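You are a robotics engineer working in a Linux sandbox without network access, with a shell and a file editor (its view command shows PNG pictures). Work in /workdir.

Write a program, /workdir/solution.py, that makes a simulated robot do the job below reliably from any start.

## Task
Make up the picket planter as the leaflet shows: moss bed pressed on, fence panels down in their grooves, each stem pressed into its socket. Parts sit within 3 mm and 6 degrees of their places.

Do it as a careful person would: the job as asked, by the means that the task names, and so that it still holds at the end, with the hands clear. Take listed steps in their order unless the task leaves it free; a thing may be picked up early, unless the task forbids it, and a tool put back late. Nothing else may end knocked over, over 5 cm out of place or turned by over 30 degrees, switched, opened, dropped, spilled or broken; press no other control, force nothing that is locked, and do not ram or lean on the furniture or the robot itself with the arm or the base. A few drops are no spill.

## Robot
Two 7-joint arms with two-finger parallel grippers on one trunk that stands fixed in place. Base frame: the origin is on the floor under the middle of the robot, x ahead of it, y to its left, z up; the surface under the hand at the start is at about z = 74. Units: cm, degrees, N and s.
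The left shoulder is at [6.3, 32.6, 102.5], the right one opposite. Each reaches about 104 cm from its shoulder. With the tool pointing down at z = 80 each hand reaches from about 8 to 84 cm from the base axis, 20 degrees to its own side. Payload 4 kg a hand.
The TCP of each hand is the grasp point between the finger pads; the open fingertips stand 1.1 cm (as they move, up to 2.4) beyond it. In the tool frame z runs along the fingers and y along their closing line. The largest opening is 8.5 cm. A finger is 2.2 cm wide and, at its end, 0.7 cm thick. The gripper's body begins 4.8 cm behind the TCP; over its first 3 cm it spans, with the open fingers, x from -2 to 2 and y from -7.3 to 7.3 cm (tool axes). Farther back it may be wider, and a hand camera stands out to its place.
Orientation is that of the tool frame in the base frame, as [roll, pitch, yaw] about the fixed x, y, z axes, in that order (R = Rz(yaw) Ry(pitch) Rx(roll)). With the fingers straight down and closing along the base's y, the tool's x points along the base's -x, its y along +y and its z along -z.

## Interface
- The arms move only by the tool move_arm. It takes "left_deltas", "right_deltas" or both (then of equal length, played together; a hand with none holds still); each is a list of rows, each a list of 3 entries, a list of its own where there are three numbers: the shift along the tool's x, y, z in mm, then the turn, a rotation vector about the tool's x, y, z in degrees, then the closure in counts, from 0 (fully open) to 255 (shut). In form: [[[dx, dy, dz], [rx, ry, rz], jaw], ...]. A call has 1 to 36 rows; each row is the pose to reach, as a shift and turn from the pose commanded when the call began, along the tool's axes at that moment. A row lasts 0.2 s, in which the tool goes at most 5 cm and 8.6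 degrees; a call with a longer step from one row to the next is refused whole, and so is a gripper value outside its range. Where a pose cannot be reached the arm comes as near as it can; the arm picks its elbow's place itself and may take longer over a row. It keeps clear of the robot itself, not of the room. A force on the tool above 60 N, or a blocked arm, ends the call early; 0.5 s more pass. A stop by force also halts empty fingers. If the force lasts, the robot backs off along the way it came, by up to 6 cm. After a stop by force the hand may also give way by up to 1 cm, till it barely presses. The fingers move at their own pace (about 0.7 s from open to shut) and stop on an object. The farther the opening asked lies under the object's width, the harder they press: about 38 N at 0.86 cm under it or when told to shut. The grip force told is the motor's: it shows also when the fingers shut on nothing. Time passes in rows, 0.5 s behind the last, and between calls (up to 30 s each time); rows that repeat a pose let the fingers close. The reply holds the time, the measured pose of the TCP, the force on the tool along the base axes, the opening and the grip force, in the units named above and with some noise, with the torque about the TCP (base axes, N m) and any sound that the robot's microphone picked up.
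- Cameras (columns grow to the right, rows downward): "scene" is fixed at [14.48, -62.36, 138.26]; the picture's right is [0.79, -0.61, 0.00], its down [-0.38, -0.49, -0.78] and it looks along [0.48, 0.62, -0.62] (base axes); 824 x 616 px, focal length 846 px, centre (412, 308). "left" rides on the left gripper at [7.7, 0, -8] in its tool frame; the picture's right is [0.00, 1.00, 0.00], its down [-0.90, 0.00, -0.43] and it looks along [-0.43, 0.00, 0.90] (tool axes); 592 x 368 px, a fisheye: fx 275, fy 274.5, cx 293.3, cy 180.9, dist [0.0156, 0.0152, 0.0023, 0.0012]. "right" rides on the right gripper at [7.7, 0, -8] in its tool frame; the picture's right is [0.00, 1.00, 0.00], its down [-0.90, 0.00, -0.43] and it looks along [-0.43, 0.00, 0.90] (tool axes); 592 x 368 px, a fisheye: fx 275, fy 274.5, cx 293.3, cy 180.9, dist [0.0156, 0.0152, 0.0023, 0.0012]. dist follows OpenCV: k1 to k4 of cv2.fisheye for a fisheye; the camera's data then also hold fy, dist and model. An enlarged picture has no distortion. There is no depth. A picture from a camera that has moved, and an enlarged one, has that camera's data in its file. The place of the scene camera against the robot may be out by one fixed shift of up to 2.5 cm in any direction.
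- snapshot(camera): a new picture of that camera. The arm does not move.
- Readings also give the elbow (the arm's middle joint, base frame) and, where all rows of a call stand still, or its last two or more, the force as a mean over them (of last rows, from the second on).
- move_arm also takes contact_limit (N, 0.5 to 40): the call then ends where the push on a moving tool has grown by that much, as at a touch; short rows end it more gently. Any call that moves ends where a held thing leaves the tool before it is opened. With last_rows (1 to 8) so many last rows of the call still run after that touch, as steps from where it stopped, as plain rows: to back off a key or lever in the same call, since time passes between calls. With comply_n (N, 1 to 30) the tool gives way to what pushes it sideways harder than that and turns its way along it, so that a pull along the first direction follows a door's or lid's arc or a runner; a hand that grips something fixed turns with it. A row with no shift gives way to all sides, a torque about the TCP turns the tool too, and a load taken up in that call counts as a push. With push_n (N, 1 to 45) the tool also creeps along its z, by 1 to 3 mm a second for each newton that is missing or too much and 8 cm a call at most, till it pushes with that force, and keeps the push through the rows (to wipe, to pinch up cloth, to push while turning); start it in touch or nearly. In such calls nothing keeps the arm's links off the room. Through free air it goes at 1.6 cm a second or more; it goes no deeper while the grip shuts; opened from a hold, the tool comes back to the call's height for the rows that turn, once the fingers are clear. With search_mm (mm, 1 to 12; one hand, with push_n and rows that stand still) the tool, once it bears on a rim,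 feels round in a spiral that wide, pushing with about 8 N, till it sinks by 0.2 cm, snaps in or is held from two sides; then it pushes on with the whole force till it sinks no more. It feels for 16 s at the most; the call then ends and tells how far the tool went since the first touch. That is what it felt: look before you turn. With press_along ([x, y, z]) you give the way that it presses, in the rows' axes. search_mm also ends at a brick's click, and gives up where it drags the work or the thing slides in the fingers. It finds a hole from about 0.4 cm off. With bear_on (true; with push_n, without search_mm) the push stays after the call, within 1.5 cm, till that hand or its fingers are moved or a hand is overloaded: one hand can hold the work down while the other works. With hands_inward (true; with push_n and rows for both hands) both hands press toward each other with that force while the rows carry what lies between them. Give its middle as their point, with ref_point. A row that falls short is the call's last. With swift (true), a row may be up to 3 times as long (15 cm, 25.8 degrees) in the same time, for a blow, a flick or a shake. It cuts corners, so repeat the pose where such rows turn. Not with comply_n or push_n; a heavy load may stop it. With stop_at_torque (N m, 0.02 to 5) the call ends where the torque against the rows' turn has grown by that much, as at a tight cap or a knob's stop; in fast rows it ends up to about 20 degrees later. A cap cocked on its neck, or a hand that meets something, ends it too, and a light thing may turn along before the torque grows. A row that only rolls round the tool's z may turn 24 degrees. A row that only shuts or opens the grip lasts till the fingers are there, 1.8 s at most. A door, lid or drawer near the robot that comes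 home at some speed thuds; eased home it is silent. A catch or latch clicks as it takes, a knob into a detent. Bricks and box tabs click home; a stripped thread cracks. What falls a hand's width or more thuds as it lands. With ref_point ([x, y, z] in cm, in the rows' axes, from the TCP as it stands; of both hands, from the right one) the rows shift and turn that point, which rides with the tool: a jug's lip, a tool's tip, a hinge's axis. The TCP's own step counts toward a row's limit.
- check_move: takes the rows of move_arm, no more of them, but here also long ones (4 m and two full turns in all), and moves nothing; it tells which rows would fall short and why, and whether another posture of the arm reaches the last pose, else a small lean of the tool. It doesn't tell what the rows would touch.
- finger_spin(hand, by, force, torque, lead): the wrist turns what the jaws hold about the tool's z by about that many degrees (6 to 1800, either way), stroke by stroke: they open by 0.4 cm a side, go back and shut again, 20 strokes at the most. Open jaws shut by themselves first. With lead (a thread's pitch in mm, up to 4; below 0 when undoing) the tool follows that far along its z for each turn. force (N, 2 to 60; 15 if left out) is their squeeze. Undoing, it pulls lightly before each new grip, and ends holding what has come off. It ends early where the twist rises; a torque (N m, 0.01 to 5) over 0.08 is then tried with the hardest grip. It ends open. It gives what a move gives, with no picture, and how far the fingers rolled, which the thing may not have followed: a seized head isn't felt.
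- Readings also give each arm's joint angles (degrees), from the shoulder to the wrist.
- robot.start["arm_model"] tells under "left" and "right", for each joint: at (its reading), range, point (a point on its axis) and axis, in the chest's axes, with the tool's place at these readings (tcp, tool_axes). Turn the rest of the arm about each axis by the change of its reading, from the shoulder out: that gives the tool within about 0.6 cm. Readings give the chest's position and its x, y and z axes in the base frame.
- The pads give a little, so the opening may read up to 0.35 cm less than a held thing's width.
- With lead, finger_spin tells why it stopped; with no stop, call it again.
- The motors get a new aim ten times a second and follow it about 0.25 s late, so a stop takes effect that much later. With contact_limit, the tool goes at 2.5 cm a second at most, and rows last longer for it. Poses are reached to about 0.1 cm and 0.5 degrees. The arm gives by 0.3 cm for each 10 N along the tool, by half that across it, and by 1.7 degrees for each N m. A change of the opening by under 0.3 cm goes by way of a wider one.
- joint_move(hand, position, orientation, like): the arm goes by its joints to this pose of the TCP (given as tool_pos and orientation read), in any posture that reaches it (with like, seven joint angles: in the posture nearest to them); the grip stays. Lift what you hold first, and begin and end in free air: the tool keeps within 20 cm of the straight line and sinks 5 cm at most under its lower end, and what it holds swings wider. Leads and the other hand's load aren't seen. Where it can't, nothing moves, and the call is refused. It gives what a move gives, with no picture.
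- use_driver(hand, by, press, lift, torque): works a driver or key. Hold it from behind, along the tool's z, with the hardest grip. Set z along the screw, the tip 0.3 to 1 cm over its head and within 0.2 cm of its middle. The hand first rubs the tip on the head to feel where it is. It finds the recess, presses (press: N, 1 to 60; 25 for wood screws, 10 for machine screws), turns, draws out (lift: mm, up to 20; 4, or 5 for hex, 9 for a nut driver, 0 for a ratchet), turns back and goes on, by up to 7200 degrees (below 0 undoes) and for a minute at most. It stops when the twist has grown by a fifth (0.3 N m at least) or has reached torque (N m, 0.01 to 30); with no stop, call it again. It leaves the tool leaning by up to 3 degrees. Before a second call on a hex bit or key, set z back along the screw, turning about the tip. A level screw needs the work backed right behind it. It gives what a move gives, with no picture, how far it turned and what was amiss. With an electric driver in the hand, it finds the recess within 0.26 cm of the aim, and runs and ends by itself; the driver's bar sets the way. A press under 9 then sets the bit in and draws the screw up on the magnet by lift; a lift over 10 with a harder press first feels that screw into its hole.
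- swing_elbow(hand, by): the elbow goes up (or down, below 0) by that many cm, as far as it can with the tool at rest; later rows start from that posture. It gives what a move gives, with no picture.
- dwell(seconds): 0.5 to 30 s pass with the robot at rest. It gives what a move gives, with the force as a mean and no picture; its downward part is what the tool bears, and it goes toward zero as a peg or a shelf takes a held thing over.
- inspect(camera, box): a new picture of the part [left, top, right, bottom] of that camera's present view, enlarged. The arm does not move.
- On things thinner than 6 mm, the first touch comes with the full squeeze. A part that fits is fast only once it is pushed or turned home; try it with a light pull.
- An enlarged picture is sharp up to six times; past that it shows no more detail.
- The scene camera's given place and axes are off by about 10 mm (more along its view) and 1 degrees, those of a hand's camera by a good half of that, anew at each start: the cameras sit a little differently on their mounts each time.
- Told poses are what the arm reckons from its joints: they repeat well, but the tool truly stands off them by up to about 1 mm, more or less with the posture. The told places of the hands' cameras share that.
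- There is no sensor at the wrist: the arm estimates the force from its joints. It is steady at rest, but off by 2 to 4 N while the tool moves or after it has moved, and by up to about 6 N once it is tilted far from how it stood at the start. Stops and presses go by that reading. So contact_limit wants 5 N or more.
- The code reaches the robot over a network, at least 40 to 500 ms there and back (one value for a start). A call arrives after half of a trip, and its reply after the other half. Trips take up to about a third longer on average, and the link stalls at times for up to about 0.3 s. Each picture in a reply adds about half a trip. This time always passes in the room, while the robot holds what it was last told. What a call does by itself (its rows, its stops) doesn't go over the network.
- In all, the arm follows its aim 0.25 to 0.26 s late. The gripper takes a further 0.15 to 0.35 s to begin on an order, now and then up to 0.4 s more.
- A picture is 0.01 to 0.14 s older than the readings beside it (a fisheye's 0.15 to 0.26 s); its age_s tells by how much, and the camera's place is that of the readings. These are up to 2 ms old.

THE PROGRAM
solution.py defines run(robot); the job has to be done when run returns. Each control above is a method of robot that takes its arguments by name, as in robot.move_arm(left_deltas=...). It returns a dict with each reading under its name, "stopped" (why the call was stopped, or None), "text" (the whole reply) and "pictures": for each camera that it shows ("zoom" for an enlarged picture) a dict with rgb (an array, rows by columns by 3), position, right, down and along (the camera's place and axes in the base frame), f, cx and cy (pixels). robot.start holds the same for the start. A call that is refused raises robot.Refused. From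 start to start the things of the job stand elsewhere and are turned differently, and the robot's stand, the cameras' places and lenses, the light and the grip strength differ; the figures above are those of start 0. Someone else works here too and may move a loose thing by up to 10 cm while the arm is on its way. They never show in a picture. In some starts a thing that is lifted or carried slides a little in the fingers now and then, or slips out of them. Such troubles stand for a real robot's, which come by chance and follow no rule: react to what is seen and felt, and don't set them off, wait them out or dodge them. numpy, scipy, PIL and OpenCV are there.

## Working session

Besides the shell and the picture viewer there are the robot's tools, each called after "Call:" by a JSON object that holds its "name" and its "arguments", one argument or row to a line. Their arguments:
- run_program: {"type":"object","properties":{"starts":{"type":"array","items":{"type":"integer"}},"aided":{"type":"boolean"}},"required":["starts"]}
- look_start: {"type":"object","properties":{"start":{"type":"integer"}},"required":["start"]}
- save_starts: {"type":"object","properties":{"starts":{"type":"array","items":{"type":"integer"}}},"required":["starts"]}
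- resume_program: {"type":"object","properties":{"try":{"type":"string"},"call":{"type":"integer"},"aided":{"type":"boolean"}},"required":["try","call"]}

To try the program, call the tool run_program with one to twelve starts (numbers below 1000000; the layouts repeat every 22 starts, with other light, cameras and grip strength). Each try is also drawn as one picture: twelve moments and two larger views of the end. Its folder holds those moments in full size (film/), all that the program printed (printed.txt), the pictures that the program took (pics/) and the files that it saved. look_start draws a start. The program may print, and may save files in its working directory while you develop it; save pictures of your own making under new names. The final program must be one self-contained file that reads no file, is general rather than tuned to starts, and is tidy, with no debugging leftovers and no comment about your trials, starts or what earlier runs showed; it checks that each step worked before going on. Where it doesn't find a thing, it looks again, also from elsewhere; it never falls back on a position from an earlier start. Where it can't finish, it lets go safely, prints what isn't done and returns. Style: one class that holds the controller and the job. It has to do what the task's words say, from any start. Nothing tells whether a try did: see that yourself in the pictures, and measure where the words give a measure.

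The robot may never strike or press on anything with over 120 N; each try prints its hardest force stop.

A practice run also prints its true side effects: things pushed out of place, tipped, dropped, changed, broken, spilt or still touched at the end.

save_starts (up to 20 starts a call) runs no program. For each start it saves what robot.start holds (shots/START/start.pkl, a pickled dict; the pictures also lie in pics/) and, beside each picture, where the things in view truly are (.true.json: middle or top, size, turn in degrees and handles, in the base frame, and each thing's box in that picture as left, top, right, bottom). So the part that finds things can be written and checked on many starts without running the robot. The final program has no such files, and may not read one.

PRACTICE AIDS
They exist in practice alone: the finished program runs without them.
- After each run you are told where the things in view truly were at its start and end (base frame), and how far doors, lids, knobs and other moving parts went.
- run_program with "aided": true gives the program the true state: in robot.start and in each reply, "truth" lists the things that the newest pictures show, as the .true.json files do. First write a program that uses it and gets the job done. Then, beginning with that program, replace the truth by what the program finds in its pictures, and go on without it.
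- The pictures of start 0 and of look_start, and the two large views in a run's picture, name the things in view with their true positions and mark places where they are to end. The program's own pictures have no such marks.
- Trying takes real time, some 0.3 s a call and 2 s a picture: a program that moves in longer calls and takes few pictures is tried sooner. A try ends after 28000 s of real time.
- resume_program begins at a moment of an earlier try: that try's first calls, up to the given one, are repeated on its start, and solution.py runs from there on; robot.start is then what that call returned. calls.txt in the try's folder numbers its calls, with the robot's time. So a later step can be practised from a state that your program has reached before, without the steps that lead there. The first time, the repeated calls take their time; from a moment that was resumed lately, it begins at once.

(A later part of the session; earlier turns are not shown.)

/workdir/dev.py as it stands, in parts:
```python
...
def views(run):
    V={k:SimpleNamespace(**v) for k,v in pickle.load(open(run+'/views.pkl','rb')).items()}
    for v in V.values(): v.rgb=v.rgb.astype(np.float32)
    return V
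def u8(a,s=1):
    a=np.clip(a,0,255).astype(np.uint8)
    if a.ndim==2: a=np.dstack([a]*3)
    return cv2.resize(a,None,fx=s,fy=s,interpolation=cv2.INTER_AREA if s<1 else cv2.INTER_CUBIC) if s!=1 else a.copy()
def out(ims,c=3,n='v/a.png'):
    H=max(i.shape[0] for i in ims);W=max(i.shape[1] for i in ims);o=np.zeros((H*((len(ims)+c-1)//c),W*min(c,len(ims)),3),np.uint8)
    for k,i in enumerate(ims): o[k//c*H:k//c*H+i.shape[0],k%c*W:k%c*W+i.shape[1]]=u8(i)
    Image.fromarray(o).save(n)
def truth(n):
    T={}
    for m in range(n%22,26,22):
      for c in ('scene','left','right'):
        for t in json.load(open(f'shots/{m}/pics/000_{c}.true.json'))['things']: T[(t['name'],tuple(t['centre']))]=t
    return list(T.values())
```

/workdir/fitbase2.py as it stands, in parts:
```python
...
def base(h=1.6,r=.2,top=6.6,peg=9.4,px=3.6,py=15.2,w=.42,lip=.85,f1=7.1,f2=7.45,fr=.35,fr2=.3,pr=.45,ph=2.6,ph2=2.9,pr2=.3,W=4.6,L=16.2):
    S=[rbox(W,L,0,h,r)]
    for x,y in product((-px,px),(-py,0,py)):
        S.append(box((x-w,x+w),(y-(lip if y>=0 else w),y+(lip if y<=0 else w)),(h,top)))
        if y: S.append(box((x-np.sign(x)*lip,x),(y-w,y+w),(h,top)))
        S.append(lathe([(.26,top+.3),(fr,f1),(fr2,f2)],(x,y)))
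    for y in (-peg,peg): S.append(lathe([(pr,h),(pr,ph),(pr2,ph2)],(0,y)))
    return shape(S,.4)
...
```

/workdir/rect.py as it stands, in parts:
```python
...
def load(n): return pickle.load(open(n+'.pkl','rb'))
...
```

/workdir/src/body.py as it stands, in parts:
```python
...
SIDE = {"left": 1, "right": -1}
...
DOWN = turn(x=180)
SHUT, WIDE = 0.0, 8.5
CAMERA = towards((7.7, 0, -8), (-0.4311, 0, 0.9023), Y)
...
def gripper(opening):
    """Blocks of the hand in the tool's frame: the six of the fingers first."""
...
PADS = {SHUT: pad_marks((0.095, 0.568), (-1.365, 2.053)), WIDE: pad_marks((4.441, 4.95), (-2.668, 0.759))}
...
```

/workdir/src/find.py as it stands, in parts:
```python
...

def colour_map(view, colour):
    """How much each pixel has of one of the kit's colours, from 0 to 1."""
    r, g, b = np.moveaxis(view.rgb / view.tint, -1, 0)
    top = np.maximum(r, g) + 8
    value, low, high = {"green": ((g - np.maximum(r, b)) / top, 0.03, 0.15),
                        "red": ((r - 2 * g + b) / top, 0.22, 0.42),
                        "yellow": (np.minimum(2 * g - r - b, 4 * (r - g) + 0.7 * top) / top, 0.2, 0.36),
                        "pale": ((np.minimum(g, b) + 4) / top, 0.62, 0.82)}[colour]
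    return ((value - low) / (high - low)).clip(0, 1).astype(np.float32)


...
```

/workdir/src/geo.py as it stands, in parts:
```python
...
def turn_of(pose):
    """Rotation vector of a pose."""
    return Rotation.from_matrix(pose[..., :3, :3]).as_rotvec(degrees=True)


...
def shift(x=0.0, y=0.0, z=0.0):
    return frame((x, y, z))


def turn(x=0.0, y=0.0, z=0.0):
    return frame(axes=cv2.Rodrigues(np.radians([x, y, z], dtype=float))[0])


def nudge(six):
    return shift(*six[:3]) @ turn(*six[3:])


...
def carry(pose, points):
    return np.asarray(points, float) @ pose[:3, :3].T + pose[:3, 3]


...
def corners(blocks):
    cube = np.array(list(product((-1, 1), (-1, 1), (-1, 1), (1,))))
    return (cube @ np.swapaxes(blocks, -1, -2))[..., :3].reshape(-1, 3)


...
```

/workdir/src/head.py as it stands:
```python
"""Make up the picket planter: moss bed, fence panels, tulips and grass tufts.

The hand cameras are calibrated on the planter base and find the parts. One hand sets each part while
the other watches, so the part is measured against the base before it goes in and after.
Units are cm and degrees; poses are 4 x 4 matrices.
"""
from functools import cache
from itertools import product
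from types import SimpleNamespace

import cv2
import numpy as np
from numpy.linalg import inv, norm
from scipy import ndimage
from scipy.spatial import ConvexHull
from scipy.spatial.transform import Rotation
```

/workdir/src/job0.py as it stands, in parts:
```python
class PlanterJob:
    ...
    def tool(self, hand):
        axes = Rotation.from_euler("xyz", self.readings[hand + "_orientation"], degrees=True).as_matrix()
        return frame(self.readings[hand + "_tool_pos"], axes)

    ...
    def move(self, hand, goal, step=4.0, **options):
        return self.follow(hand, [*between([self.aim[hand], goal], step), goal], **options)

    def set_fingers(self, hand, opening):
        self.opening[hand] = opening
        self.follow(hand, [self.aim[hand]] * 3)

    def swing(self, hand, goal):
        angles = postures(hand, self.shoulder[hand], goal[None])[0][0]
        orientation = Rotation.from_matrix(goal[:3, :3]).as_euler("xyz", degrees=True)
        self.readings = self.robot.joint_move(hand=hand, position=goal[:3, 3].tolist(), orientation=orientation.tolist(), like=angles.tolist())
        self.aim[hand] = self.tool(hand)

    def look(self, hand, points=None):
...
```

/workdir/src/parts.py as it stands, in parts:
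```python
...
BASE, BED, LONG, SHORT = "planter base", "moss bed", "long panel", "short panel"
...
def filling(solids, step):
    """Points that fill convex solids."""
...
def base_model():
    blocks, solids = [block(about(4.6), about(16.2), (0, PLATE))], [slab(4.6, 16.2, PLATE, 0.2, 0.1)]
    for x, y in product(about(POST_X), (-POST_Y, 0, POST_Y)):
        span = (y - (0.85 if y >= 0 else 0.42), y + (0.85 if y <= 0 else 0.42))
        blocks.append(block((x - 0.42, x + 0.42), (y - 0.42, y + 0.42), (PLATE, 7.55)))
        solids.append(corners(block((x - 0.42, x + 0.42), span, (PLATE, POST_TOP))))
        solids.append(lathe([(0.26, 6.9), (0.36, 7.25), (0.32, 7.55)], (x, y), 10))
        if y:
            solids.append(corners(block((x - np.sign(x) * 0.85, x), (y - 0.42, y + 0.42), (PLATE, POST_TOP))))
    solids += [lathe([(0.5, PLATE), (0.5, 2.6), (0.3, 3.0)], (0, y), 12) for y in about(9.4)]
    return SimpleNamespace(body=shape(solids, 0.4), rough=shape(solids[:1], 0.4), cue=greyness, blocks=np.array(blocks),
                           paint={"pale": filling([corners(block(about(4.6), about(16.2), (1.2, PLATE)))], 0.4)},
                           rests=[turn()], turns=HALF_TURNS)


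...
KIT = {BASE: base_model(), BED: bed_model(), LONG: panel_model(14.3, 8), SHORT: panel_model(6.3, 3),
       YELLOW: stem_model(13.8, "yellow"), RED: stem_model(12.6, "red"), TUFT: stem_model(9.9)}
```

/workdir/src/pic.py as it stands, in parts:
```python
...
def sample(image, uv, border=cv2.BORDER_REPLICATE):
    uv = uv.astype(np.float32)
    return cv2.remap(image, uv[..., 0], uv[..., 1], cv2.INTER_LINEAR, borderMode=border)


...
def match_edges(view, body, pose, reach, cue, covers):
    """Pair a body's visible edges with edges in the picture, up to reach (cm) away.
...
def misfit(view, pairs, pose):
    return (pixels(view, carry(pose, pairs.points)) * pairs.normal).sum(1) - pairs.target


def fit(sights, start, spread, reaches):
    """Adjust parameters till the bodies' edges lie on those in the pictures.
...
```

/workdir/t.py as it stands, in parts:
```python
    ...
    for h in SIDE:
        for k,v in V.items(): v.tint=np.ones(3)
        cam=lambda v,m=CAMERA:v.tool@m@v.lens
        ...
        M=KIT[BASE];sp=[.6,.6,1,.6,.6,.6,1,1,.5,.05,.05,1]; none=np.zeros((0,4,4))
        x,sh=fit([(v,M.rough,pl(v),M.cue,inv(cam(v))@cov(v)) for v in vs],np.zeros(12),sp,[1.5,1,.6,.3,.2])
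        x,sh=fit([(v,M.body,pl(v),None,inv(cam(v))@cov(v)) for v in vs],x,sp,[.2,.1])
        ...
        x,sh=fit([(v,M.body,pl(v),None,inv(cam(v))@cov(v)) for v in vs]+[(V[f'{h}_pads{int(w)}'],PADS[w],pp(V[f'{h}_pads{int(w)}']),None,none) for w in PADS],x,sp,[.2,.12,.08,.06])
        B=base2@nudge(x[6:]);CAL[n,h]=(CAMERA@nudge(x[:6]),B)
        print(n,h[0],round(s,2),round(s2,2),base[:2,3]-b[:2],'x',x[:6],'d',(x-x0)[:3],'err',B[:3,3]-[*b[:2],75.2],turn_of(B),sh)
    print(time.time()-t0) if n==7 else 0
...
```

```bash
cd /workdir; python3 - <<'E'
import re
s=open('src/find.py').read()
s=s.replace('"pale": ((np.minimum(g, b) + 4) / top, 0.62, 0.82)}','"grey": ((b + 4) / top, 0.3, 1.1),\n                        "pale": ((np.minimum(g, b) + 4) / top, 0.62, 0.82)}')
open('src/find.py','w').write(s)
s=open('src/parts.py').read()
s=s.replace('paint={"pale": filling([corners','paint={"grey": filling([corners')
open('src/parts.py','w').write(s)
s=open('t.py').read()
s=s.replace("[1.5,1,.6,.3,.2])","[1.6,1.6,1.2,1,.8,.6,.4,.3,.2])").replace("round(s,2),round(s2,2),base[:2,3]-b[:2],'x',x[:6],'d',(x-x0)[:3],","round(s,2),round(s2,2),base[:2,3]-b[:2],").replace("turn_of(B),sh)","turn_of(B)[2].round(2),sh.min().round(2))")
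open('t.py','w').write(s)
E
python3 t.py
```

```text
10 l 0.3 0.36 [ 0.  -3.5] err [-0.03  0.08 -0.03] 0.08 0.66
10 r 0.32 0.01 [-11. -49.] err [-17.42 -32.76   0.08] -3.68 0.11
14 l 0.32 0.38 [ 0.5 -4. ] err [ 0.06 -0.   -0.07] 0.09 0.62
14 r 0.32 0.19 [-16.   31.5] err [-20.6   37.06  -0.52] 29.78 nan
16 l 0.3 0.35 [ 1. -3.] err [ 0.01 -0.04 -0.07] 0.09 0.65
16 r 0.28 0.14 [-21.   40.5] err [-33.18  50.07  -0.05] -48.96 nan
17 l 0.29 0.34 [ 0.5 -3.5] err [ 0.01 -0.03 -0.09] 0.05 0.65
17 r 0.32 0.2 [-16.5  45. ] err [-17.    27.59  -0.38] 0.02 nan
23 l 0.34 0.41 [ 0.5 -5. ] err [ 0.05 -0.01 -0.04] 0.1 0.66
23 r 0.32 0.21 [-16.   31.5] err [-22.25  37.55   0.03] 29.9 nan
27 l 0.31 0.36 [ 0.5 -3. ] err [0.02 0.02 0.  ] 0.09 0.67
27 r 0.34 0.17 [-14.  45.] err [-24.83  44.72  -0.33] -58.89 nan
3 l 0.33 0.4 [ 0.  -3.5] err [ 0.   -0.05 -0.02] -0.04 0.59
3 r 0.38 0.19 [-14.5  45.5] err [-27.56  44.34  -0.1 ] -59.04 nan
31 l 0.3 0.38 [-0.5 -3. ] err [ 0.09  0.05 -0.04] 0.17 0.74
31 r 0.34 0.2 [-14.5  46.5] err [-27.29  33.93   0.03] -52.98 nan
42 l 0.27 0.31 [-0.5 -4.5] err [0.01 0.02 0.01] 0.11 0.7
42 r 0.3 0.17 [-16.  32.] err [-15.47  35.57   0.17] 21.24 nan
7 l 0.31 0.36 [ 0.5 -3. ] err [-0.01 -0.06 -0.05] 0.08 0.68
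7 r 0.31 0.26 [-15.5  35. ] err [-16.33  24.57  -0.67] 0.4 0.02
0.8619964122772217
```

```bash
cd /workdir; python3 - <<'E'
s=open('src/find.py').read()
s=s.replace('"grey": ((b + 4) / top, 0.3, 1.1),\n                        ','')
s=s.replace('def colour_map(','''def tint_of(rgb):
    """The colour cast of a picture, from its palest parts."""
    pixels = rgb[rgb.max(-1) < 250]
    palest = pixels[pixels.min(1) >= np.percentile(pixels.min(1), 85)]
    return np.median(palest / palest.mean(1, keepdims=True), 0)


def colour_map(''')
open('src/find.py','w').write(s)
s=open('src/parts.py').read()
s=s.replace('paint={"grey": filling([corners','paint={"pale": filling([corners')
open('src/parts.py','w').write(s)
s=open('t.py').read()
s=s.replace("v.tint=np.ones(3)","v.tint=tint_of(V[v.hand+'_sv1'].rgb)").replace("B=base2@nudge(x[6:]);","B=base2@nudge(x[6:]);v=vs[1];c=np.median(sample(v.rgb,pixels(v,carry(inv(cam(v,CAMERA@nudge(x[:6])))@B,M.paint['pale']*[.6,.8,1]))[None])[0],0);").replace("sh.min().round(2))","sh.min().round(2),v.tint,c/c.mean())")
open('t.py','w').write(s)
E
python3 t.py
```

```text
10 l 0.69 0.82 [0. 1.] err [-0.03  0.08 -0.03] 0.08 0.66 [1.05 1.   0.95] [1.1  0.99 0.91]
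10 r 0.74 0.8 [0.5 0.5] err [ 0.02  0.05 -0.  ] 0.04 0.56 [1.05 1.   0.95] [1.08 0.99 0.92]
14 l 0.63 0.75 [ 0.5 -3. ] err [ 0.06 -0.   -0.07] 0.09 0.62 [1. 1. 1.] [1.02 0.99 0.99]
14 r 0.59 0.75 [0.5 0.5] err [ 0.1   0.03 -0.05] 0.11 0.69 [1. 1. 1.] [1.02 1.   0.98]
16 l 0.67 0.77 [0.5 1. ] err [ 0.01 -0.04 -0.07] 0.09 0.65 [1.04 1.01 0.95] [1.07 1.01 0.93]
16 r 0.64 0.79 [-0.5  0. ] err [ 0.06 -0.04 -0.07] -0.09 0.7 [1.08 1.   0.91] [1.1 1.  0.9]
17 l 0.68 0.8 [0.5 0.5] err [ 0.01 -0.03 -0.09] 0.05 0.65 [1.06 1.01 0.93] [1.1  1.01 0.9 ]
17 r 0.65 0.79 [0.  1.5] err [ 0.13  0.06 -0.06] 0.21 0.65 [1.04 1.02 0.94] [1.08 1.02 0.9 ]
23 l 0.66 0.83 [0. 0.] err [ 0.05 -0.01 -0.04] 0.11 0.66 [1. 1. 1.] [1.03 1.   0.98]
23 r 0.66 0.78 [ 0.5 -0.5] err [ 0.13  0.07 -0.07] 0.11 0.72 [1.02 1.   0.97] [1.04 1.   0.96]
27 l 0.69 0.78 [0.5 1. ] err [0.02 0.02 0.  ] 0.09 0.67 [1.02 1.   0.98] [1.07 1.   0.93]
27 r 0.66 0.75 [0.5 0. ] err [ 0.02  0.07 -0.28] 0.72 0.35 [1.06 0.99 0.94] [1.1  0.99 0.91]
3 l 0.65 0.78 [0. 1.] err [ 0.   -0.05 -0.02] -0.04 0.59 [1.   0.99 1.01] [1.02 0.98 1.  ]
3 r 0.65 0.79 [0.  0.5] err [ 0.02 -0.03 -0.05] 0.07 0.68 [0.98 0.99 1.03] [1.   0.98 1.02]
31 l 0.66 0.8 [-0.5 -3.5] err [ 0.09  0.05 -0.04] 0.17 0.74 [1.03 1.01 0.96] [1.06 1.   0.94]
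31 r 0.62 0.72 [-0.5  8. ] err [ 0.02  0.07 -0.06] 0.15 0.64 [1.04 1.01 0.96] [1.06 1.   0.94]
42 l 0.7 0.81 [-0.5  0. ] err [0.01 0.02 0.01] 0.11 0.69 [1.12 0.99 0.89] [1.16 0.98 0.85]
42 r 0.71 0.78 [ 1.  -0.5] err [ 0.07  0.01 -0.03] -0.13 0.72 [1.05 1.01 0.94] [1.09 1.01 0.9 ]
7 l 0.65 0.74 [0.5 2. ] err [-0.01 -0.06 -0.05] 0.08 0.68 [1.   1.01 0.98] [1.03 1.01 0.96]
7 r 0.68 0.79 [1.  0.5] err [ 0.01 -0.   -0.11] 0.12 0.58 [1.02 1.01 0.96] [1.05 1.01 0.95]
2.495938777923584
```

```bash
cd /workdir; cat >> dev.py <<'E'
def draw(view,body,pose,reach=.1,cue=None,covers=np.zeros((0,4,4)),s=1,im=None):
    if im is None: im=u8(view.rgb,s)
    m=match_edges(view,body,pose,reach,cue,covers)
    if m:
        e=misfit(view,m,pose)
        for u,ee,w in zip(pixels(view,carry(pose,m.points)),e,m.weight):
            cv2.circle(im,tuple(int(round(16*((k+.5)*s-.5))) for k in u),14,(0,0,255) if abs(ee)<max(1.2,.05*m.per_cm) and w>.3 else (255,0,0),-1,cv2.LINE_AA,4)
    return im
cam=lambda v,m=CAMERA:v.tool@m@v.lens
cov=lambda v:v.tool@gripper(v.opening)[:7]
E
cat > t2.py <<'E'
from dev import *
V=views('runs/010_start27');h='right'
vs=[V[f'{h}_cal{k}'] for k in range(5)];base2=shift(52,-10,75.2)
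pl=lambda v:(lambda x:inv(cam(v,CAMERA@nudge(x[:6])))@base2@nudge(x[6:]))
M=KIT[BASE];sp=[.6,.6,1,.6,.6,.6,1,1,.5,.05,.05,1]
x,sh=fit([(v,M.rough,pl(v),M.cue,inv(cam(v))@cov(v)) for v in vs],np.zeros(12),sp,[1.6,1.6,1.2,1,.8,.6,.4,.3,.2]);print(x,sh)
out([draw(v,M.rough,pl(v)(x),.2,M.cue,inv(cam(v))@cov(v)) for v in vs]+[V['right_pads0'].rgb])
E
python3 t2.py
```

```text
[-0.75  0.35  1.04  0.02  0.07 -0.    0.01  0.08 -0.08 -0.01 -0.    0.52] [0.69 0.77 0.81 0.88 0.3 ]
```

View /workdir/v/a.png

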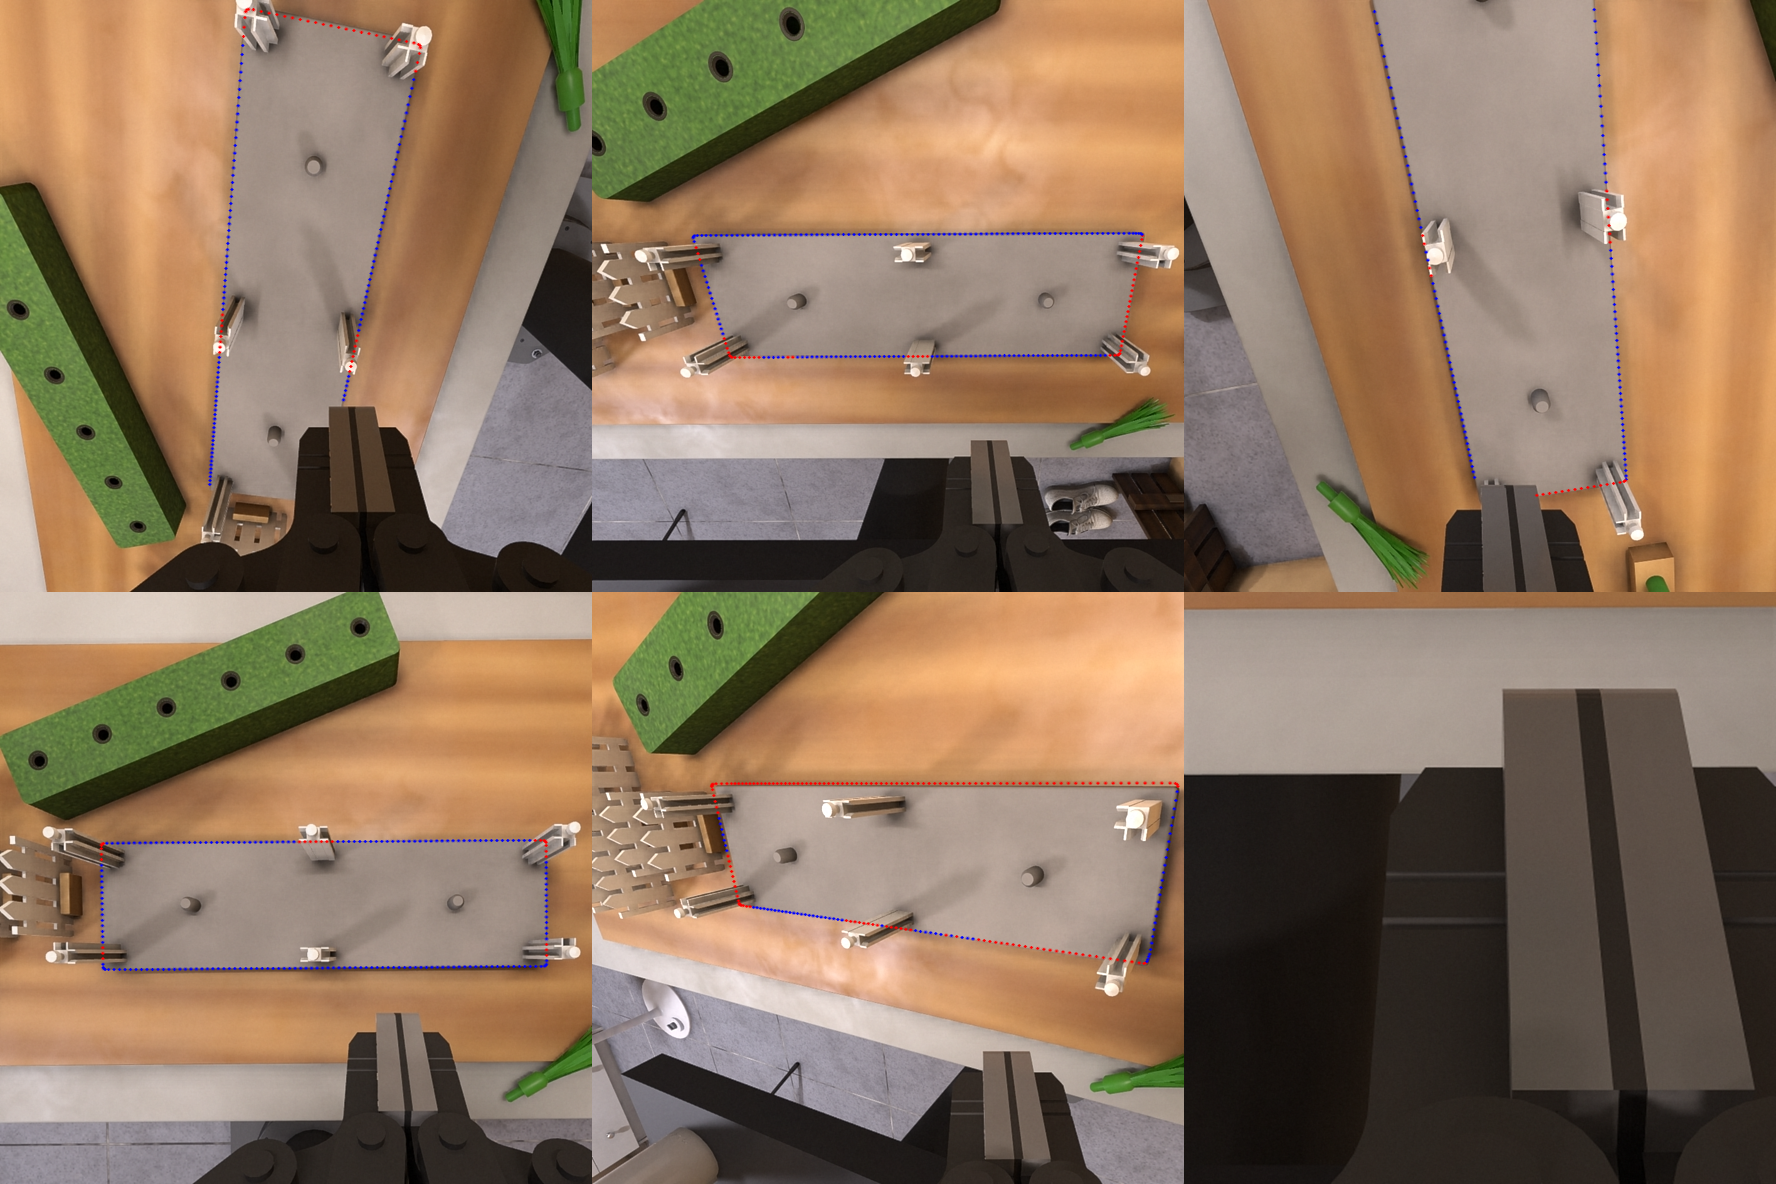

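```bash
cd /workdir; grep "^r" runs/010_start27/log.txt; sed -n 30,50p runs/010_start27/calls.txt | tr '\n' ';'; cat > t2.py <<'E'
from dev import *
CAL=pickle.load(open('CAL.pkl','rb'));M=KIT[BASE]
for n,h in ((27,'right'),(27,'left'),(17,'right'),(3,'left')):
    V=views(f'runs/010_start{n}');m,B=CAL[n,h];b=[t for t in truth(n) if t['name']==BASE][0]['centre'];B=shift(b[0],b[1],75.2)
    vs=[V[f'{h}_cal{k}'] for k in range(5)]
    pp=lambda v:(lambda x:inv(m@nudge(x[:6])@v.lens))
    x,sh=fit([(V[f'{h}_pads{int(w)}'],PADS[w],pp(V[f'{h}_pads{int(w)}']),None,np.zeros((0,4,4))) for w in PADS],np.zeros(6),[.3]*6,[.5,.3,.2,.1,.05]);print(n,h,'pads only',x,sh);m=m@nudge(x)
    for v in vs:
        pl=lambda x:inv(cam(v,m))@B@nudge(x)
        x,sh=fit([(v,M.rough,pl,M.cue,inv(cam(v))@cov(v))],np.zeros(6),[.5,.5,.5,.1,.1,1],[.8,.5,.3,.2])
        x,sh=fit([(v,M.body,pl,None,inv(cam(v))@cov(v))],x,[.5]*3+[.5]*3,[.2,.1,.1]);print('   ',x,sh)
E
python3 t2.py
```

```text
r find [-6, 6, -14, -2, 8, 3, -6] [0.16 0.45]
r cal0 True [-7, 4, -14, -1, 9, 2, -7] [0.14 0.28]
r cal1 True [-17, 12, -35, -1, 23, 8, -18] [0.09 0.37]
r cal2 True [-20, 22, -53, -1, 36, 18, -29] [0.08 0.3 ]
r cal3 True [-5, 6, -10, -1, 8, 5, -6] [0.07 0.21]
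r cal4 True [-22, 26, -52, -2, 47, 7, -42] [0.13 0.2 ]
r sv0 True [-17, 15, -42, -2, 24, 8, -20] [0.04 0.17]
r sv1 True [0, -5, 8, -1, -5, -7, 7] [0.12 0.49]
r sv2 True [24, 24, -4, -2, 38, 22, -34] [0.08 0.35]
r sv3 True [-19, 22, -56, -2, 34, 14, -28] [0.07 0.17]
r park [-16, 29, -56, -2, 35, 19, -34] [0.09 0.14]
30 55.1 s snapshot;31 56.8 s move_arm;32 59.7 s move_arm;33 59.9 s snapshot;34 63.0 s move_arm;35 63.1 s inspect;36 66.3 s move_arm;37 66.5 s inspect;38 68.8 s move_arm;39 70.0 s move_arm;40 70.2 s inspect;41 72.4 s move_arm;42 73.6 s move_arm;43 73.8 s inspect;44 76.7 s move_arm;45 76.9 s inspect;46 80.0 s move_arm;47 80.2 s inspect;48 82.1 s move_arm;49 82.3 s inspect;50 84.0 s move_arm;27 right pads only [ 0.18 -0.16 -0.21 -0.53 -0.19  0.22] [1.   0.99]
    [-0.07 -0.12 -0.35 -0.22  0.21  0.53] [0.79]
    [ 0.12 -0.05 -0.04 -0.3  -0.36  0.5 ] [0.71]
    [ 0.11 -0.06 -0.29 -0.33  0.17  0.47] [0.78]
    [ 0.07  0.04 -0.02 -0.34 -0.36  0.49] [0.84]
    [-0.16  0.04 -0.4  -0.11  0.18  0.41] [0.8]
27 left pads only [-0.   -0.01 -0.01 -0.03  0.01 -0.05] [1.   0.99]
    [ 0.03  0.03 -0.01 -0.01 -0.11  0.17] [0.73]
    [ 0.04  0.01  0.03  0.1  -0.28  0.12] [0.71]
    [-0.02  0.06 -0.37 -0.11  0.12  0.16] [0.73]
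    [-0.04  0.03  0.07 -0.04  0.    0.19] [0.8]
    [-0.04 -0.1  -0.21 -0.5   0.14  0.35] [0.75]
17 right pads only [-0.   -0.01  0.   -0.06  0.02 -0.  ] [1.   0.99]
    [ 0.12  0.08 -0.08  0.03 -0.07  0.26] [0.72]
    [ 0.12  0.06 -0.06  0.   -0.39  0.1 ] [0.73]
    [ 0.18 -0.01 -0.09  0.   -0.11  0.02] [0.81]
    [ 0.11  0.08 -0.06 -0.15 -0.18  0.16] [0.83]
    [ 0.01  0.13 -0.2   0.3   0.22  0.06] [0.7]
3 left pads only [-0.01  0.   -0.    0.02  0.03 -0.03] [1.   0.99]
    [ 0.01 -0.03 -0.05 -0.   -0.1   0.04] [0.78]
    [-0.19  0.24 -0.62 -0.09  0.55 -0.06] [0.66]
    [-0.04 -0.01 -0.41 -0.2   0.11 -0.02] [0.75]
    [-0.06 -0.08  0.02 -0.1  -0.02  0.04] [0.74]
    [-0.13 -0.2  -0.39 -0.5   0.49  0.2 ] [0.68]
```

```bash
cd /workdir; cat > ex9.py <<'E'
import pickle
def run(robot):
    j=PlanterJob(robot); V={}
    def keep(n,v):
        v.rgb=v.rgb.astype(np.uint8); V[n]=vars(v)
    base=shift(52,-10,75.2); model=KIT[BASE]; h='right'; s=-1
    for hh,ss in SIDE.items(): j.swing(hh,shift(40,42*ss,108)@DOWN); j.set_fingers(hh,SHUT)
    for k,(p,R) in enumerate([((-2,4*s,22),turn(z=-80)),((-2,4*s,22),turn()),((-2,4*s,22),turn(z=80)),((-7,4*s,22),turn(y=-25)),((-2,15*s,20),turn(x=-25*s))]):
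        j.move(h,base@shift(*p)@R@DOWN)
        for i in range(3):
            d=inv(j.aim[h])@j.tool(h); print(k,i,d[:3,3].round(2),turn_of(d).round(2))
            if i!=1: keep(f'{k}_{i}',j.look(h,carry(base,corners(model.blocks))))
            j.readings=robot.dwell(seconds=.5)
    pickle.dump(V,open('views.pkl','wb'))
E
cat src/head.py src/geo.py src/body.py src/pic.py src/parts.py src/job0.py ex9.py > solution.py; python3 -c "import solution"
```

```text
(no output)
```

Call:
{"name": "run_program", "arguments": {
  "starts": [27],
  "aided": true
}}

```text
start 27: the program ran to its end; ended at 55 s after 34 calls; force stops 0; side effects: none; picture: runs/011_start27/film.png
truly, at the start (base frame, cm): long fence panel middle [53.0, 30.5, 78.1], turned 0.0 degrees; long fence panel middle [53.0, 26.3, 78.1], turned 0.0 degrees; long fence panel middle [53.0, 22.1, 78.1], turned 0.0 degrees; long fence panel middle [53.0, 17.9, 78.1], turned 0.0 degrees; short fence panel middle [53.0, 13.7, 78.1], turned 0.0 degrees; short fence panel middle [53.0, 9.5, 78.1], turned 0.0 degrees; moss bed middle [66.0, -1.9, 76.9], turned -68.0 degrees; red tulip middle [58.0, -34.5, 81.7], turned -90.0 degrees; grass tuft middle [39.9, -27.7, 76.0], turned 36.0 degrees; yellow tulip middle [58.0, -41.0, 82.3], turned -90.0 degrees; yellow tulip middle [47.5, -47.5, 82.3], turned -90.0 degrees; grass tuft middle [60.3, -50.4, 76.3], turned -60.0 degrees; red tulip middle [47.5, -41.0, 81.7], turned -90.0 degrees; planter base middle [52.0, -10.0, 79.0], turned -90.0 degrees; planter kit board middle [56.0, -10.0, 75.4], turned -90.0 degrees
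truly, at the end (base frame, cm): long fence panel middle [53.0, 30.5, 78.1], turned 0.0 degrees; long fence panel middle [53.0, 26.3, 78.1], turned 0.0 degrees; long fence panel middle [53.0, 22.1, 78.1], turned 0.0 degrees; long fence panel middle [53.0, 17.9, 78.1], turned 0.0 degrees; short fence panel middle [53.0, 13.7, 78.1], turned 0.0 degrees; short fence panel middle [53.0, 9.5, 78.1], turned 0.0 degrees; moss bed middle [66.0, -1.9, 76.9], turned -68.0 degrees; red tulip middle [58.0, -34.5, 81.7], turned -90.0 degrees; grass tuft middle [39.9, -27.7, 76.0], turned 36.0 degrees; yellow tulip middle [58.0, -41.0, 82.3], turned -90.0 degrees; yellow tulip middle [47.5, -47.5, 82.3], turned -90.0 degrees; grass tuft middle [60.3, -50.4, 76.3], turned -60.0 degrees; red tulip middle [47.5, -41.0, 81.7], turned -90.0 degrees; planter base middle [52.0, -10.0, 79.0], turned -90.0 degrees; planter kit board middle [56.0, -10.0, 75.4], turned -90.0 degrees; planter leaflet middle [89.5, -13.8, 87.3], turned -94.0 degrees
0 0 [-0.04  0.02  0.13] [-0.1  0.4  0.1]
0 1 [0.   0.04 0.08] [-0.1  0.3  0.1]
0 2 [0.   0.04 0.09] [-0.1  0.3  0.1]
1 0 [-0.03 -0.    0.13] [-0.2  0.1 -0.4]
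1 1 [-0.04 -0.01  0.11] [-0.2  0.1 -0.3]
1 2 [-0.04 -0.01  0.12] [-0.2  0.1 -0.3]
2 0 [ 0.04 -0.07  0.06] [ 0.  -0.1  0. ]
2 1 [ 0.04 -0.07  0.05] [-0.1 -0.1  0.1]
2 2 [ 0.04 -0.07  0.05] [ 0.  -0.1  0.1]
3 0 [-0.03 -0.03  0.03] [-0.16  0.   -0.09]
3 1 [-0.02 -0.04  0.06] [-0.16  0.   -0.09]
3 2 [-0.01 -0.04  0.05] [-0.16  0.   -0.09]
4 0 [-0.01 -0.03  0.  ] [-0.2  -0.08 -0.18]
4 1 [-0.03 -0.02  0.01] [-0.3  -0.08 -0.18]
4 2 [-0.03 -0.01  0.02] [-0.3  -0.17 -0.14]
```

```bash
cd /workdir; cat > t2.py <<'E'
from dev import *
CAL=pickle.load(open('CAL.pkl','rb'));M=KIT[BASE]
V=views('runs/011_start27');m,B=CAL[27,'right'];m=m@nudge([ 0.18,-0.16,-0.21,-0.53,-0.19,0.22]);B=shift(52,-10,75.2)
for k,v in V.items():
        pl=lambda x:inv(cam(v,m))@B@nudge(x)
        x,sh=fit([(v,M.rough,pl,M.cue,inv(cam(v))@cov(v))],np.zeros(6),[.5,.5,.5,.1,.1,1],[.8,.5,.3,.2])
        x,sh=fit([(v,M.body,pl,None,inv(cam(v))@cov(v))],x,[.5]*3+[.5]*3,[.2,.1,.1]);print(k,x,sh,v.f,v.fy,v.cx,v.cy,v.rgb.shape)
E
python3 t2.py
```

```text
0_0 [-0.12 -0.15 -0.33 -0.17  0.15  0.55] [0.72] 440.9 440.9 322.7 350.2 (592, 592, 3)
0_2 [-0.14 -0.17 -0.35 -0.21  0.2   0.48] [0.71] 440.9 440.9 322.7 350.2 (592, 592, 3)
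1_0 [ 0.05 -0.06 -0.02 -0.31 -0.37  0.48] [0.72] 348.7 348.7 373.0 395.2 (592, 592, 3)
1_2 [ 0.06 -0.07 -0.02 -0.3  -0.4   0.53] [0.7] 348.7 348.7 373.0 395.2 (592, 592, 3)
2_0 [ 0.05 -0.1  -0.3  -0.38  0.19  0.49] [0.79] 524.8 524.8 288.0 416.1 (592, 592, 3)
2_2 [ 0.05 -0.08 -0.29 -0.39  0.19  0.54] [0.79] 524.8 524.8 289.2 416.1 (592, 592, 3)
3_0 [ 0.05  0.02  0.05 -0.38 -0.37  0.55] [0.85] 410.5 410.5 370.8 366.6 (592, 592, 3)
3_2 [ 0.07  0.02  0.05 -0.33 -0.35  0.48] [0.83] 410.5 410.5 370.8 366.6 (592, 592, 3)
4_0 [-0.28  0.05 -0.43  0.2   0.28  0.45] [0.79] 449.9 449.9 383.7 402.2 (592, 592, 3)
4_2 [-0.24  0.04 -0.29 -0.08  0.2   0.42] [0.84] 449.3 449.3 386.1 402.3 (592, 592, 3)
```

```bash
cd /workdir; cat > t2.py <<'E'
from dev import *
M=KIT[BASE];none=np.zeros((0,4,4));CAL={};E=[]
for r in sorted(glob.glob('runs/010*')):
  V=views(r);n=int(r.split('start')[1]);b=[t for t in truth(n) if t['name']==BASE][0]['centre']
  for h in SIDE:
    B=shift(b[0]+.3,b[1]-.3,75.2)@turn(z=1)
    vs=[V[f'{h}_cal{k}'] for k in range(5)]
    pl=lambda v:(lambda x:inv(cam(v,CAMERA@nudge(x[:6])))@B@nudge(x[6:]))
    sp=[.6,.6,1,.6,.6,.6,1,1,.5,.05,.05,1]
    x,sh=fit([(v,M.rough,pl(v),M.cue,inv(cam(v))@cov(v)) for v in vs],np.zeros(12),sp,[1.6,1.2,.8,.5,.3])
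    pp=lambda v:(lambda x:inv(CAMERA@nudge(x[:6])@v.lens))
    pads=[(V[f'{h}_pads{int(w)}'],PADS[w],pp(V[f'{h}_pads{int(w)}']),None,none) for w in PADS]
    xm,shp=fit(pads,x[:6],[.3]*6,[.4,.3,.2,.1,.06]); d=xm-x[:6]
    pl=lambda k,v:(lambda x:inv(v.tool@nudge(x[12:18]+x[18+6*k:24+6*k])@CAMERA@nudge(x[:6])@v.lens)@B@nudge(x[6:12]))
    sp=sp+[.05]*3+[.1,.1,.3]+([.04]*3+[.08]*3)*5
    x=np.r_[xm,x[6:],np.zeros(36)]
    x,sh=fit([(v,M.rough,pl(k,v),M.cue,inv(cam(v))@cov(v)) for k,v in enumerate(vs)]+pads,x,sp,[.5,.3]);x[12:]=0
    x,sh=fit([(v,M.body,pl(k,v),None,inv(cam(v))@cov(v)) for k,v in enumerate(vs)]+pads,x,sp,[.25,.15,.1,.08])
    B=B@nudge(x[6:12]);CAL[n,h]=(CAMERA@nudge(x[:6]),B);E.append(x[18:].reshape(-1,6))
    print(n,h[0],'pads',shp.min().round(2),'dm',(x[:6]-xm),'off',x[12:18],'err',B[:3,3]-[*b[:2],75.2],turn_of(B)[2].round(2),sh.min().round(2))
print(np.mean(E,0),np.std(E,0))
pickle.dump(CAL,open('CAL.pkl','wb'))
E
python3 t2.py
```

```text
10 l pads 1.0 dm [-0.01 -0.    0.   -0.01  0.03 -0.02] off [-0.01 -0.01 -0.   -0.02 -0.03 -0.08] err [-0.01  0.08 -0.02] 0.13 0.7
10 r pads 0.99 dm [-0.   -0.01  0.   -0.06  0.02 -0.02] off [-0.01 -0.01  0.02 -0.   -0.02  0.04] err [ 0.01  0.02 -0.01] 0.04 0.66
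14 l pads 1.0 dm [-0.   -0.01  0.   -0.04  0.   -0.01] off [ 0.01  0.04  0.03 -0.02 -0.05 -0.04] err [ 0.05  0.02 -0.07] 0.1 0.65
14 r pads 0.99 dm [-0.   -0.01  0.   -0.06  0.01  0.01] off [ 0.    0.02  0.01 -0.03 -0.08  0.03] err [ 0.1   0.01 -0.05] 0.05 0.71
16 l pads 0.99 dm [-0.   -0.01  0.   -0.05  0.   -0.  ] off [ 0.01  0.03  0.01 -0.   -0.04 -0.08] err [ 0.01 -0.03 -0.08] 0.12 0.71
16 r pads 1.0 dm [ 0.   -0.02  0.01 -0.09 -0.02  0.02] off [ 0.01  0.01  0.02 -0.02 -0.04 -0.04] err [ 0.05 -0.03 -0.09] -0.12 0.72
17 l pads 1.0 dm [ 0.01 -0.    0.   -0.01 -0.04  0.03] off [ 0.03 -0.01  0.02  0.04 -0.01  0.01] err [ 0.03  0.05 -0.09] -0.05 0.69
17 r pads 0.99 dm [ 0.   -0.    0.   -0.01 -0.01  0.02] off [ 0.03 -0.01  0.02 -0.   -0.01  0.09] err [ 0.14  0.05 -0.08] 0.06 0.69
23 l pads 1.0 dm [-0.   -0.01  0.   -0.04  0.01 -0.  ] off [ 0.02  0.01 -0.01  0.01 -0.03  0.01] err [ 0.03 -0.01 -0.06] 0.12 0.65
23 r pads 0.99 dm [ 0.   -0.01  0.   -0.04 -0.01  0.02] off [ 0.02  0.01  0.01 -0.03 -0.02 -0.09] err [ 0.12  0.08 -0.05] 0.1 0.71
27 l pads 0.99 dm [-0.   -0.    0.   -0.01  0.01  0.01] off [ 0.01  0.    0.03 -0.01 -0.01  0.  ] err [ 0.01  0.02 -0.  ] 0.11 0.68
27 r pads 0.99 dm [ 0.01 -0.01  0.   -0.05 -0.04  0.02] off [-0.01 -0.02  0.01  0.05 -0.02  0.01] err [-0.    0.01 -0.17] 0.51 0.65
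3 l pads 0.99 dm [-0.   -0.    0.   -0.02  0.   -0.02] off [ 0.01  0.01  0.04  0.03 -0.01  0.02] err [-0.   -0.03 -0.04] -0.02 0.67
3 r pads 0.99 dm [-0.   -0.01  0.   -0.06  0.02  0.  ] off [ 0.    0.03  0.01 -0.02 -0.02  0.02] err [ 0.03 -0.03 -0.05] 0.01 0.72
31 l pads 1.0 dm [ 0.   -0.    0.   -0.01 -0.02  0.02] off [0.03 0.01 0.02 0.01 0.01 0.03] err [ 0.07  0.04 -0.06] 0.09 0.77
31 r pads 0.99 dm [ 0.    0.01 -0.    0.03 -0.01  0.02] off [ 0.02  0.01  0.02 -0.04  0.02  0.03] err [ 0.03  0.07 -0.08] 0.04 0.64
42 l pads 1.0 dm [ 0.01 -0.    0.   -0.01 -0.03  0.02] off [ 0.04 -0.01  0.    0.01  0.02 -0.06] err [ 0.01  0.02 -0.01] 0.13 0.72
42 r pads 0.99 dm [ 0.   -0.    0.   -0.02 -0.01  0.01] off [ 0.    0.    0.   -0.03 -0.02  0.03] err [ 0.07  0.   -0.05] -0.14 0.71
7 l pads 1.0 dm [-0.   -0.01  0.   -0.06  0.02 -0.01] off [ 0.01  0.04  0.01  0.01 -0.06 -0.  ] err [-0.01 -0.04 -0.06] 0.04 0.72
7 r pads 0.99 dm [-0.01 -0.01  0.   -0.07  0.03  0.  ] off [-0.01  0.03  0.01 -0.05 -0.06  0.01] err [ 0.02 -0.03 -0.1 ] 0.04 0.66
[[-0.    0.   -0.01 -0.01  0.    0.02]
 [-0.01  0.    0.   -0.   -0.03 -0.  ]
 [ 0.01 -0.   -0.01  0.    0.01 -0.03]
 [ 0.    0.    0.01 -0.01  0.    0.01]
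 [ 0.   -0.    0.01  0.01 -0.01 -0.  ]] [[0.01 0.01 0.   0.01 0.02 0.02]
 [0.01 0.01 0.01 0.01 0.01 0.01]
 [0.01 0.01 0.01 0.02 0.01 0.02]
 [0.01 0.02 0.01 0.03 0.02 0.03]
 [0.02 0.01 0.01 0.02 0.03 0.02]]
```

```bash
cd /workdir; cat > t2.py <<'E'
from dev import *
none=np.zeros((0,4,4));CAL=pickle.load(open('CAL.pkl','rb'))
rng=np.random.default_rng(0)
for r in sorted(glob.glob('runs/010*')):
  V=views(r);n=int(r.split('start')[1]);o=[]
  for h in SIDE:
    pp=lambda v:(lambda x:inv(CAMERA@nudge(x[:6])@v.lens))
    pads=[(V[f'{h}_pads{int(w)}'],PADS[w],pp(V[f'{h}_pads{int(w)}']),None,none) for w in PADS]
    t=time.time();good=[];bad=0
    for k,s in enumerate(sorted(product(np.arange(-1,1.1,.4),np.arange(-.8,.9,.4),(-1,0,1)),key=norm)):
        x,sh=fit(pads,[*s,0,0,0],[.3,.3,.5,.1,.1,.1],[.4,.3,.2])
        x,sh=fit(pads,x,[.3]*6,[.2,.1,.06])
        if sh.min()>.9: good.append(k); X_=x
        else: bad=max(bad,sh.min())
    d=inv(CAL[n,h][0])@CAMERA@nudge(X_)
    print(n,h[0],len(good),good[0],round(bad,2),d[:3,3],turn_of(d),round(time.time()-t,1))
E
python3 t2.py
```

```text
10 l 7 1 0.77 [ 0.01  0.   -0.  ] [ 0.02 -0.04  0.02] 2.8
10 r 8 1 0.75 [ 0.    0.01 -0.  ] [ 0.04 -0.01  0.01] 2.7
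14 l 10 7 0.78 [ 0.    0.01 -0.  ] [ 0.06 -0.01  0.02] 2.6
14 r 12 3 0.79 [ 0.    0.02 -0.  ] [ 0.1  -0.03 -0.  ] 2.6
16 l 6 5 0.74 [ 0.    0.02 -0.  ] [ 0.09 -0.01  0.02] 2.6
16 r 10 2 0.8 [ 0.    0.02 -0.01] [ 0.09 -0.01  0.01] 2.6
17 l 13 1 0.83 [-0.  0. -0.] [ 0.01  0.01 -0.01] 2.9
17 r 11 1 0.55 [ 0. -0.  0.] [-0.   -0.02  0.01] 3.0
23 l 9 0 0.84 [ 0.    0.01 -0.  ] [ 0.05 -0.01  0.  ] 2.8
23 r 12 3 0.77 [ 0.    0.01 -0.  ] [ 0.05 -0.01 -0.  ] 3.1
27 l 10 5 0.74 [-0.    0.01  0.  ] [ 0.03 -0.01 -0.03] 3.0
27 r 9 6 0.66 [-0.01  0.   -0.  ] [ 0.02  0.03 -0.01] 2.9
3 l 11 0 0.76 [ 0.01  0.01 -0.  ] [ 0.03 -0.02  0.04] 3.2
3 r 11 0 0.77 [ 0.01  0.01 -0.  ] [ 0.05 -0.06  0.04] 2.9
31 l 7 1 0.7 [-0.   -0.01  0.  ] [-0.04  0.    0.  ] 2.9
31 r 7 0 0.87 [-0.   -0.01  0.  ] [-0.06  0.01 -0.04] 2.9
42 l 6 2 0.74 [-0.01 -0.    0.  ] [-0.03  0.03 -0.01] 2.7
42 r 7 3 0.79 [-0.  0. -0.] [ 0.03  0.01 -0.01] 2.9
7 l 7 11 0.75 [ 0.    0.01 -0.  ] [ 0.06 -0.01  0.02] 2.6
7 r 7 5 0.73 [ 0.01  0.02 -0.  ] [ 0.09 -0.05  0.01] 2.6
```

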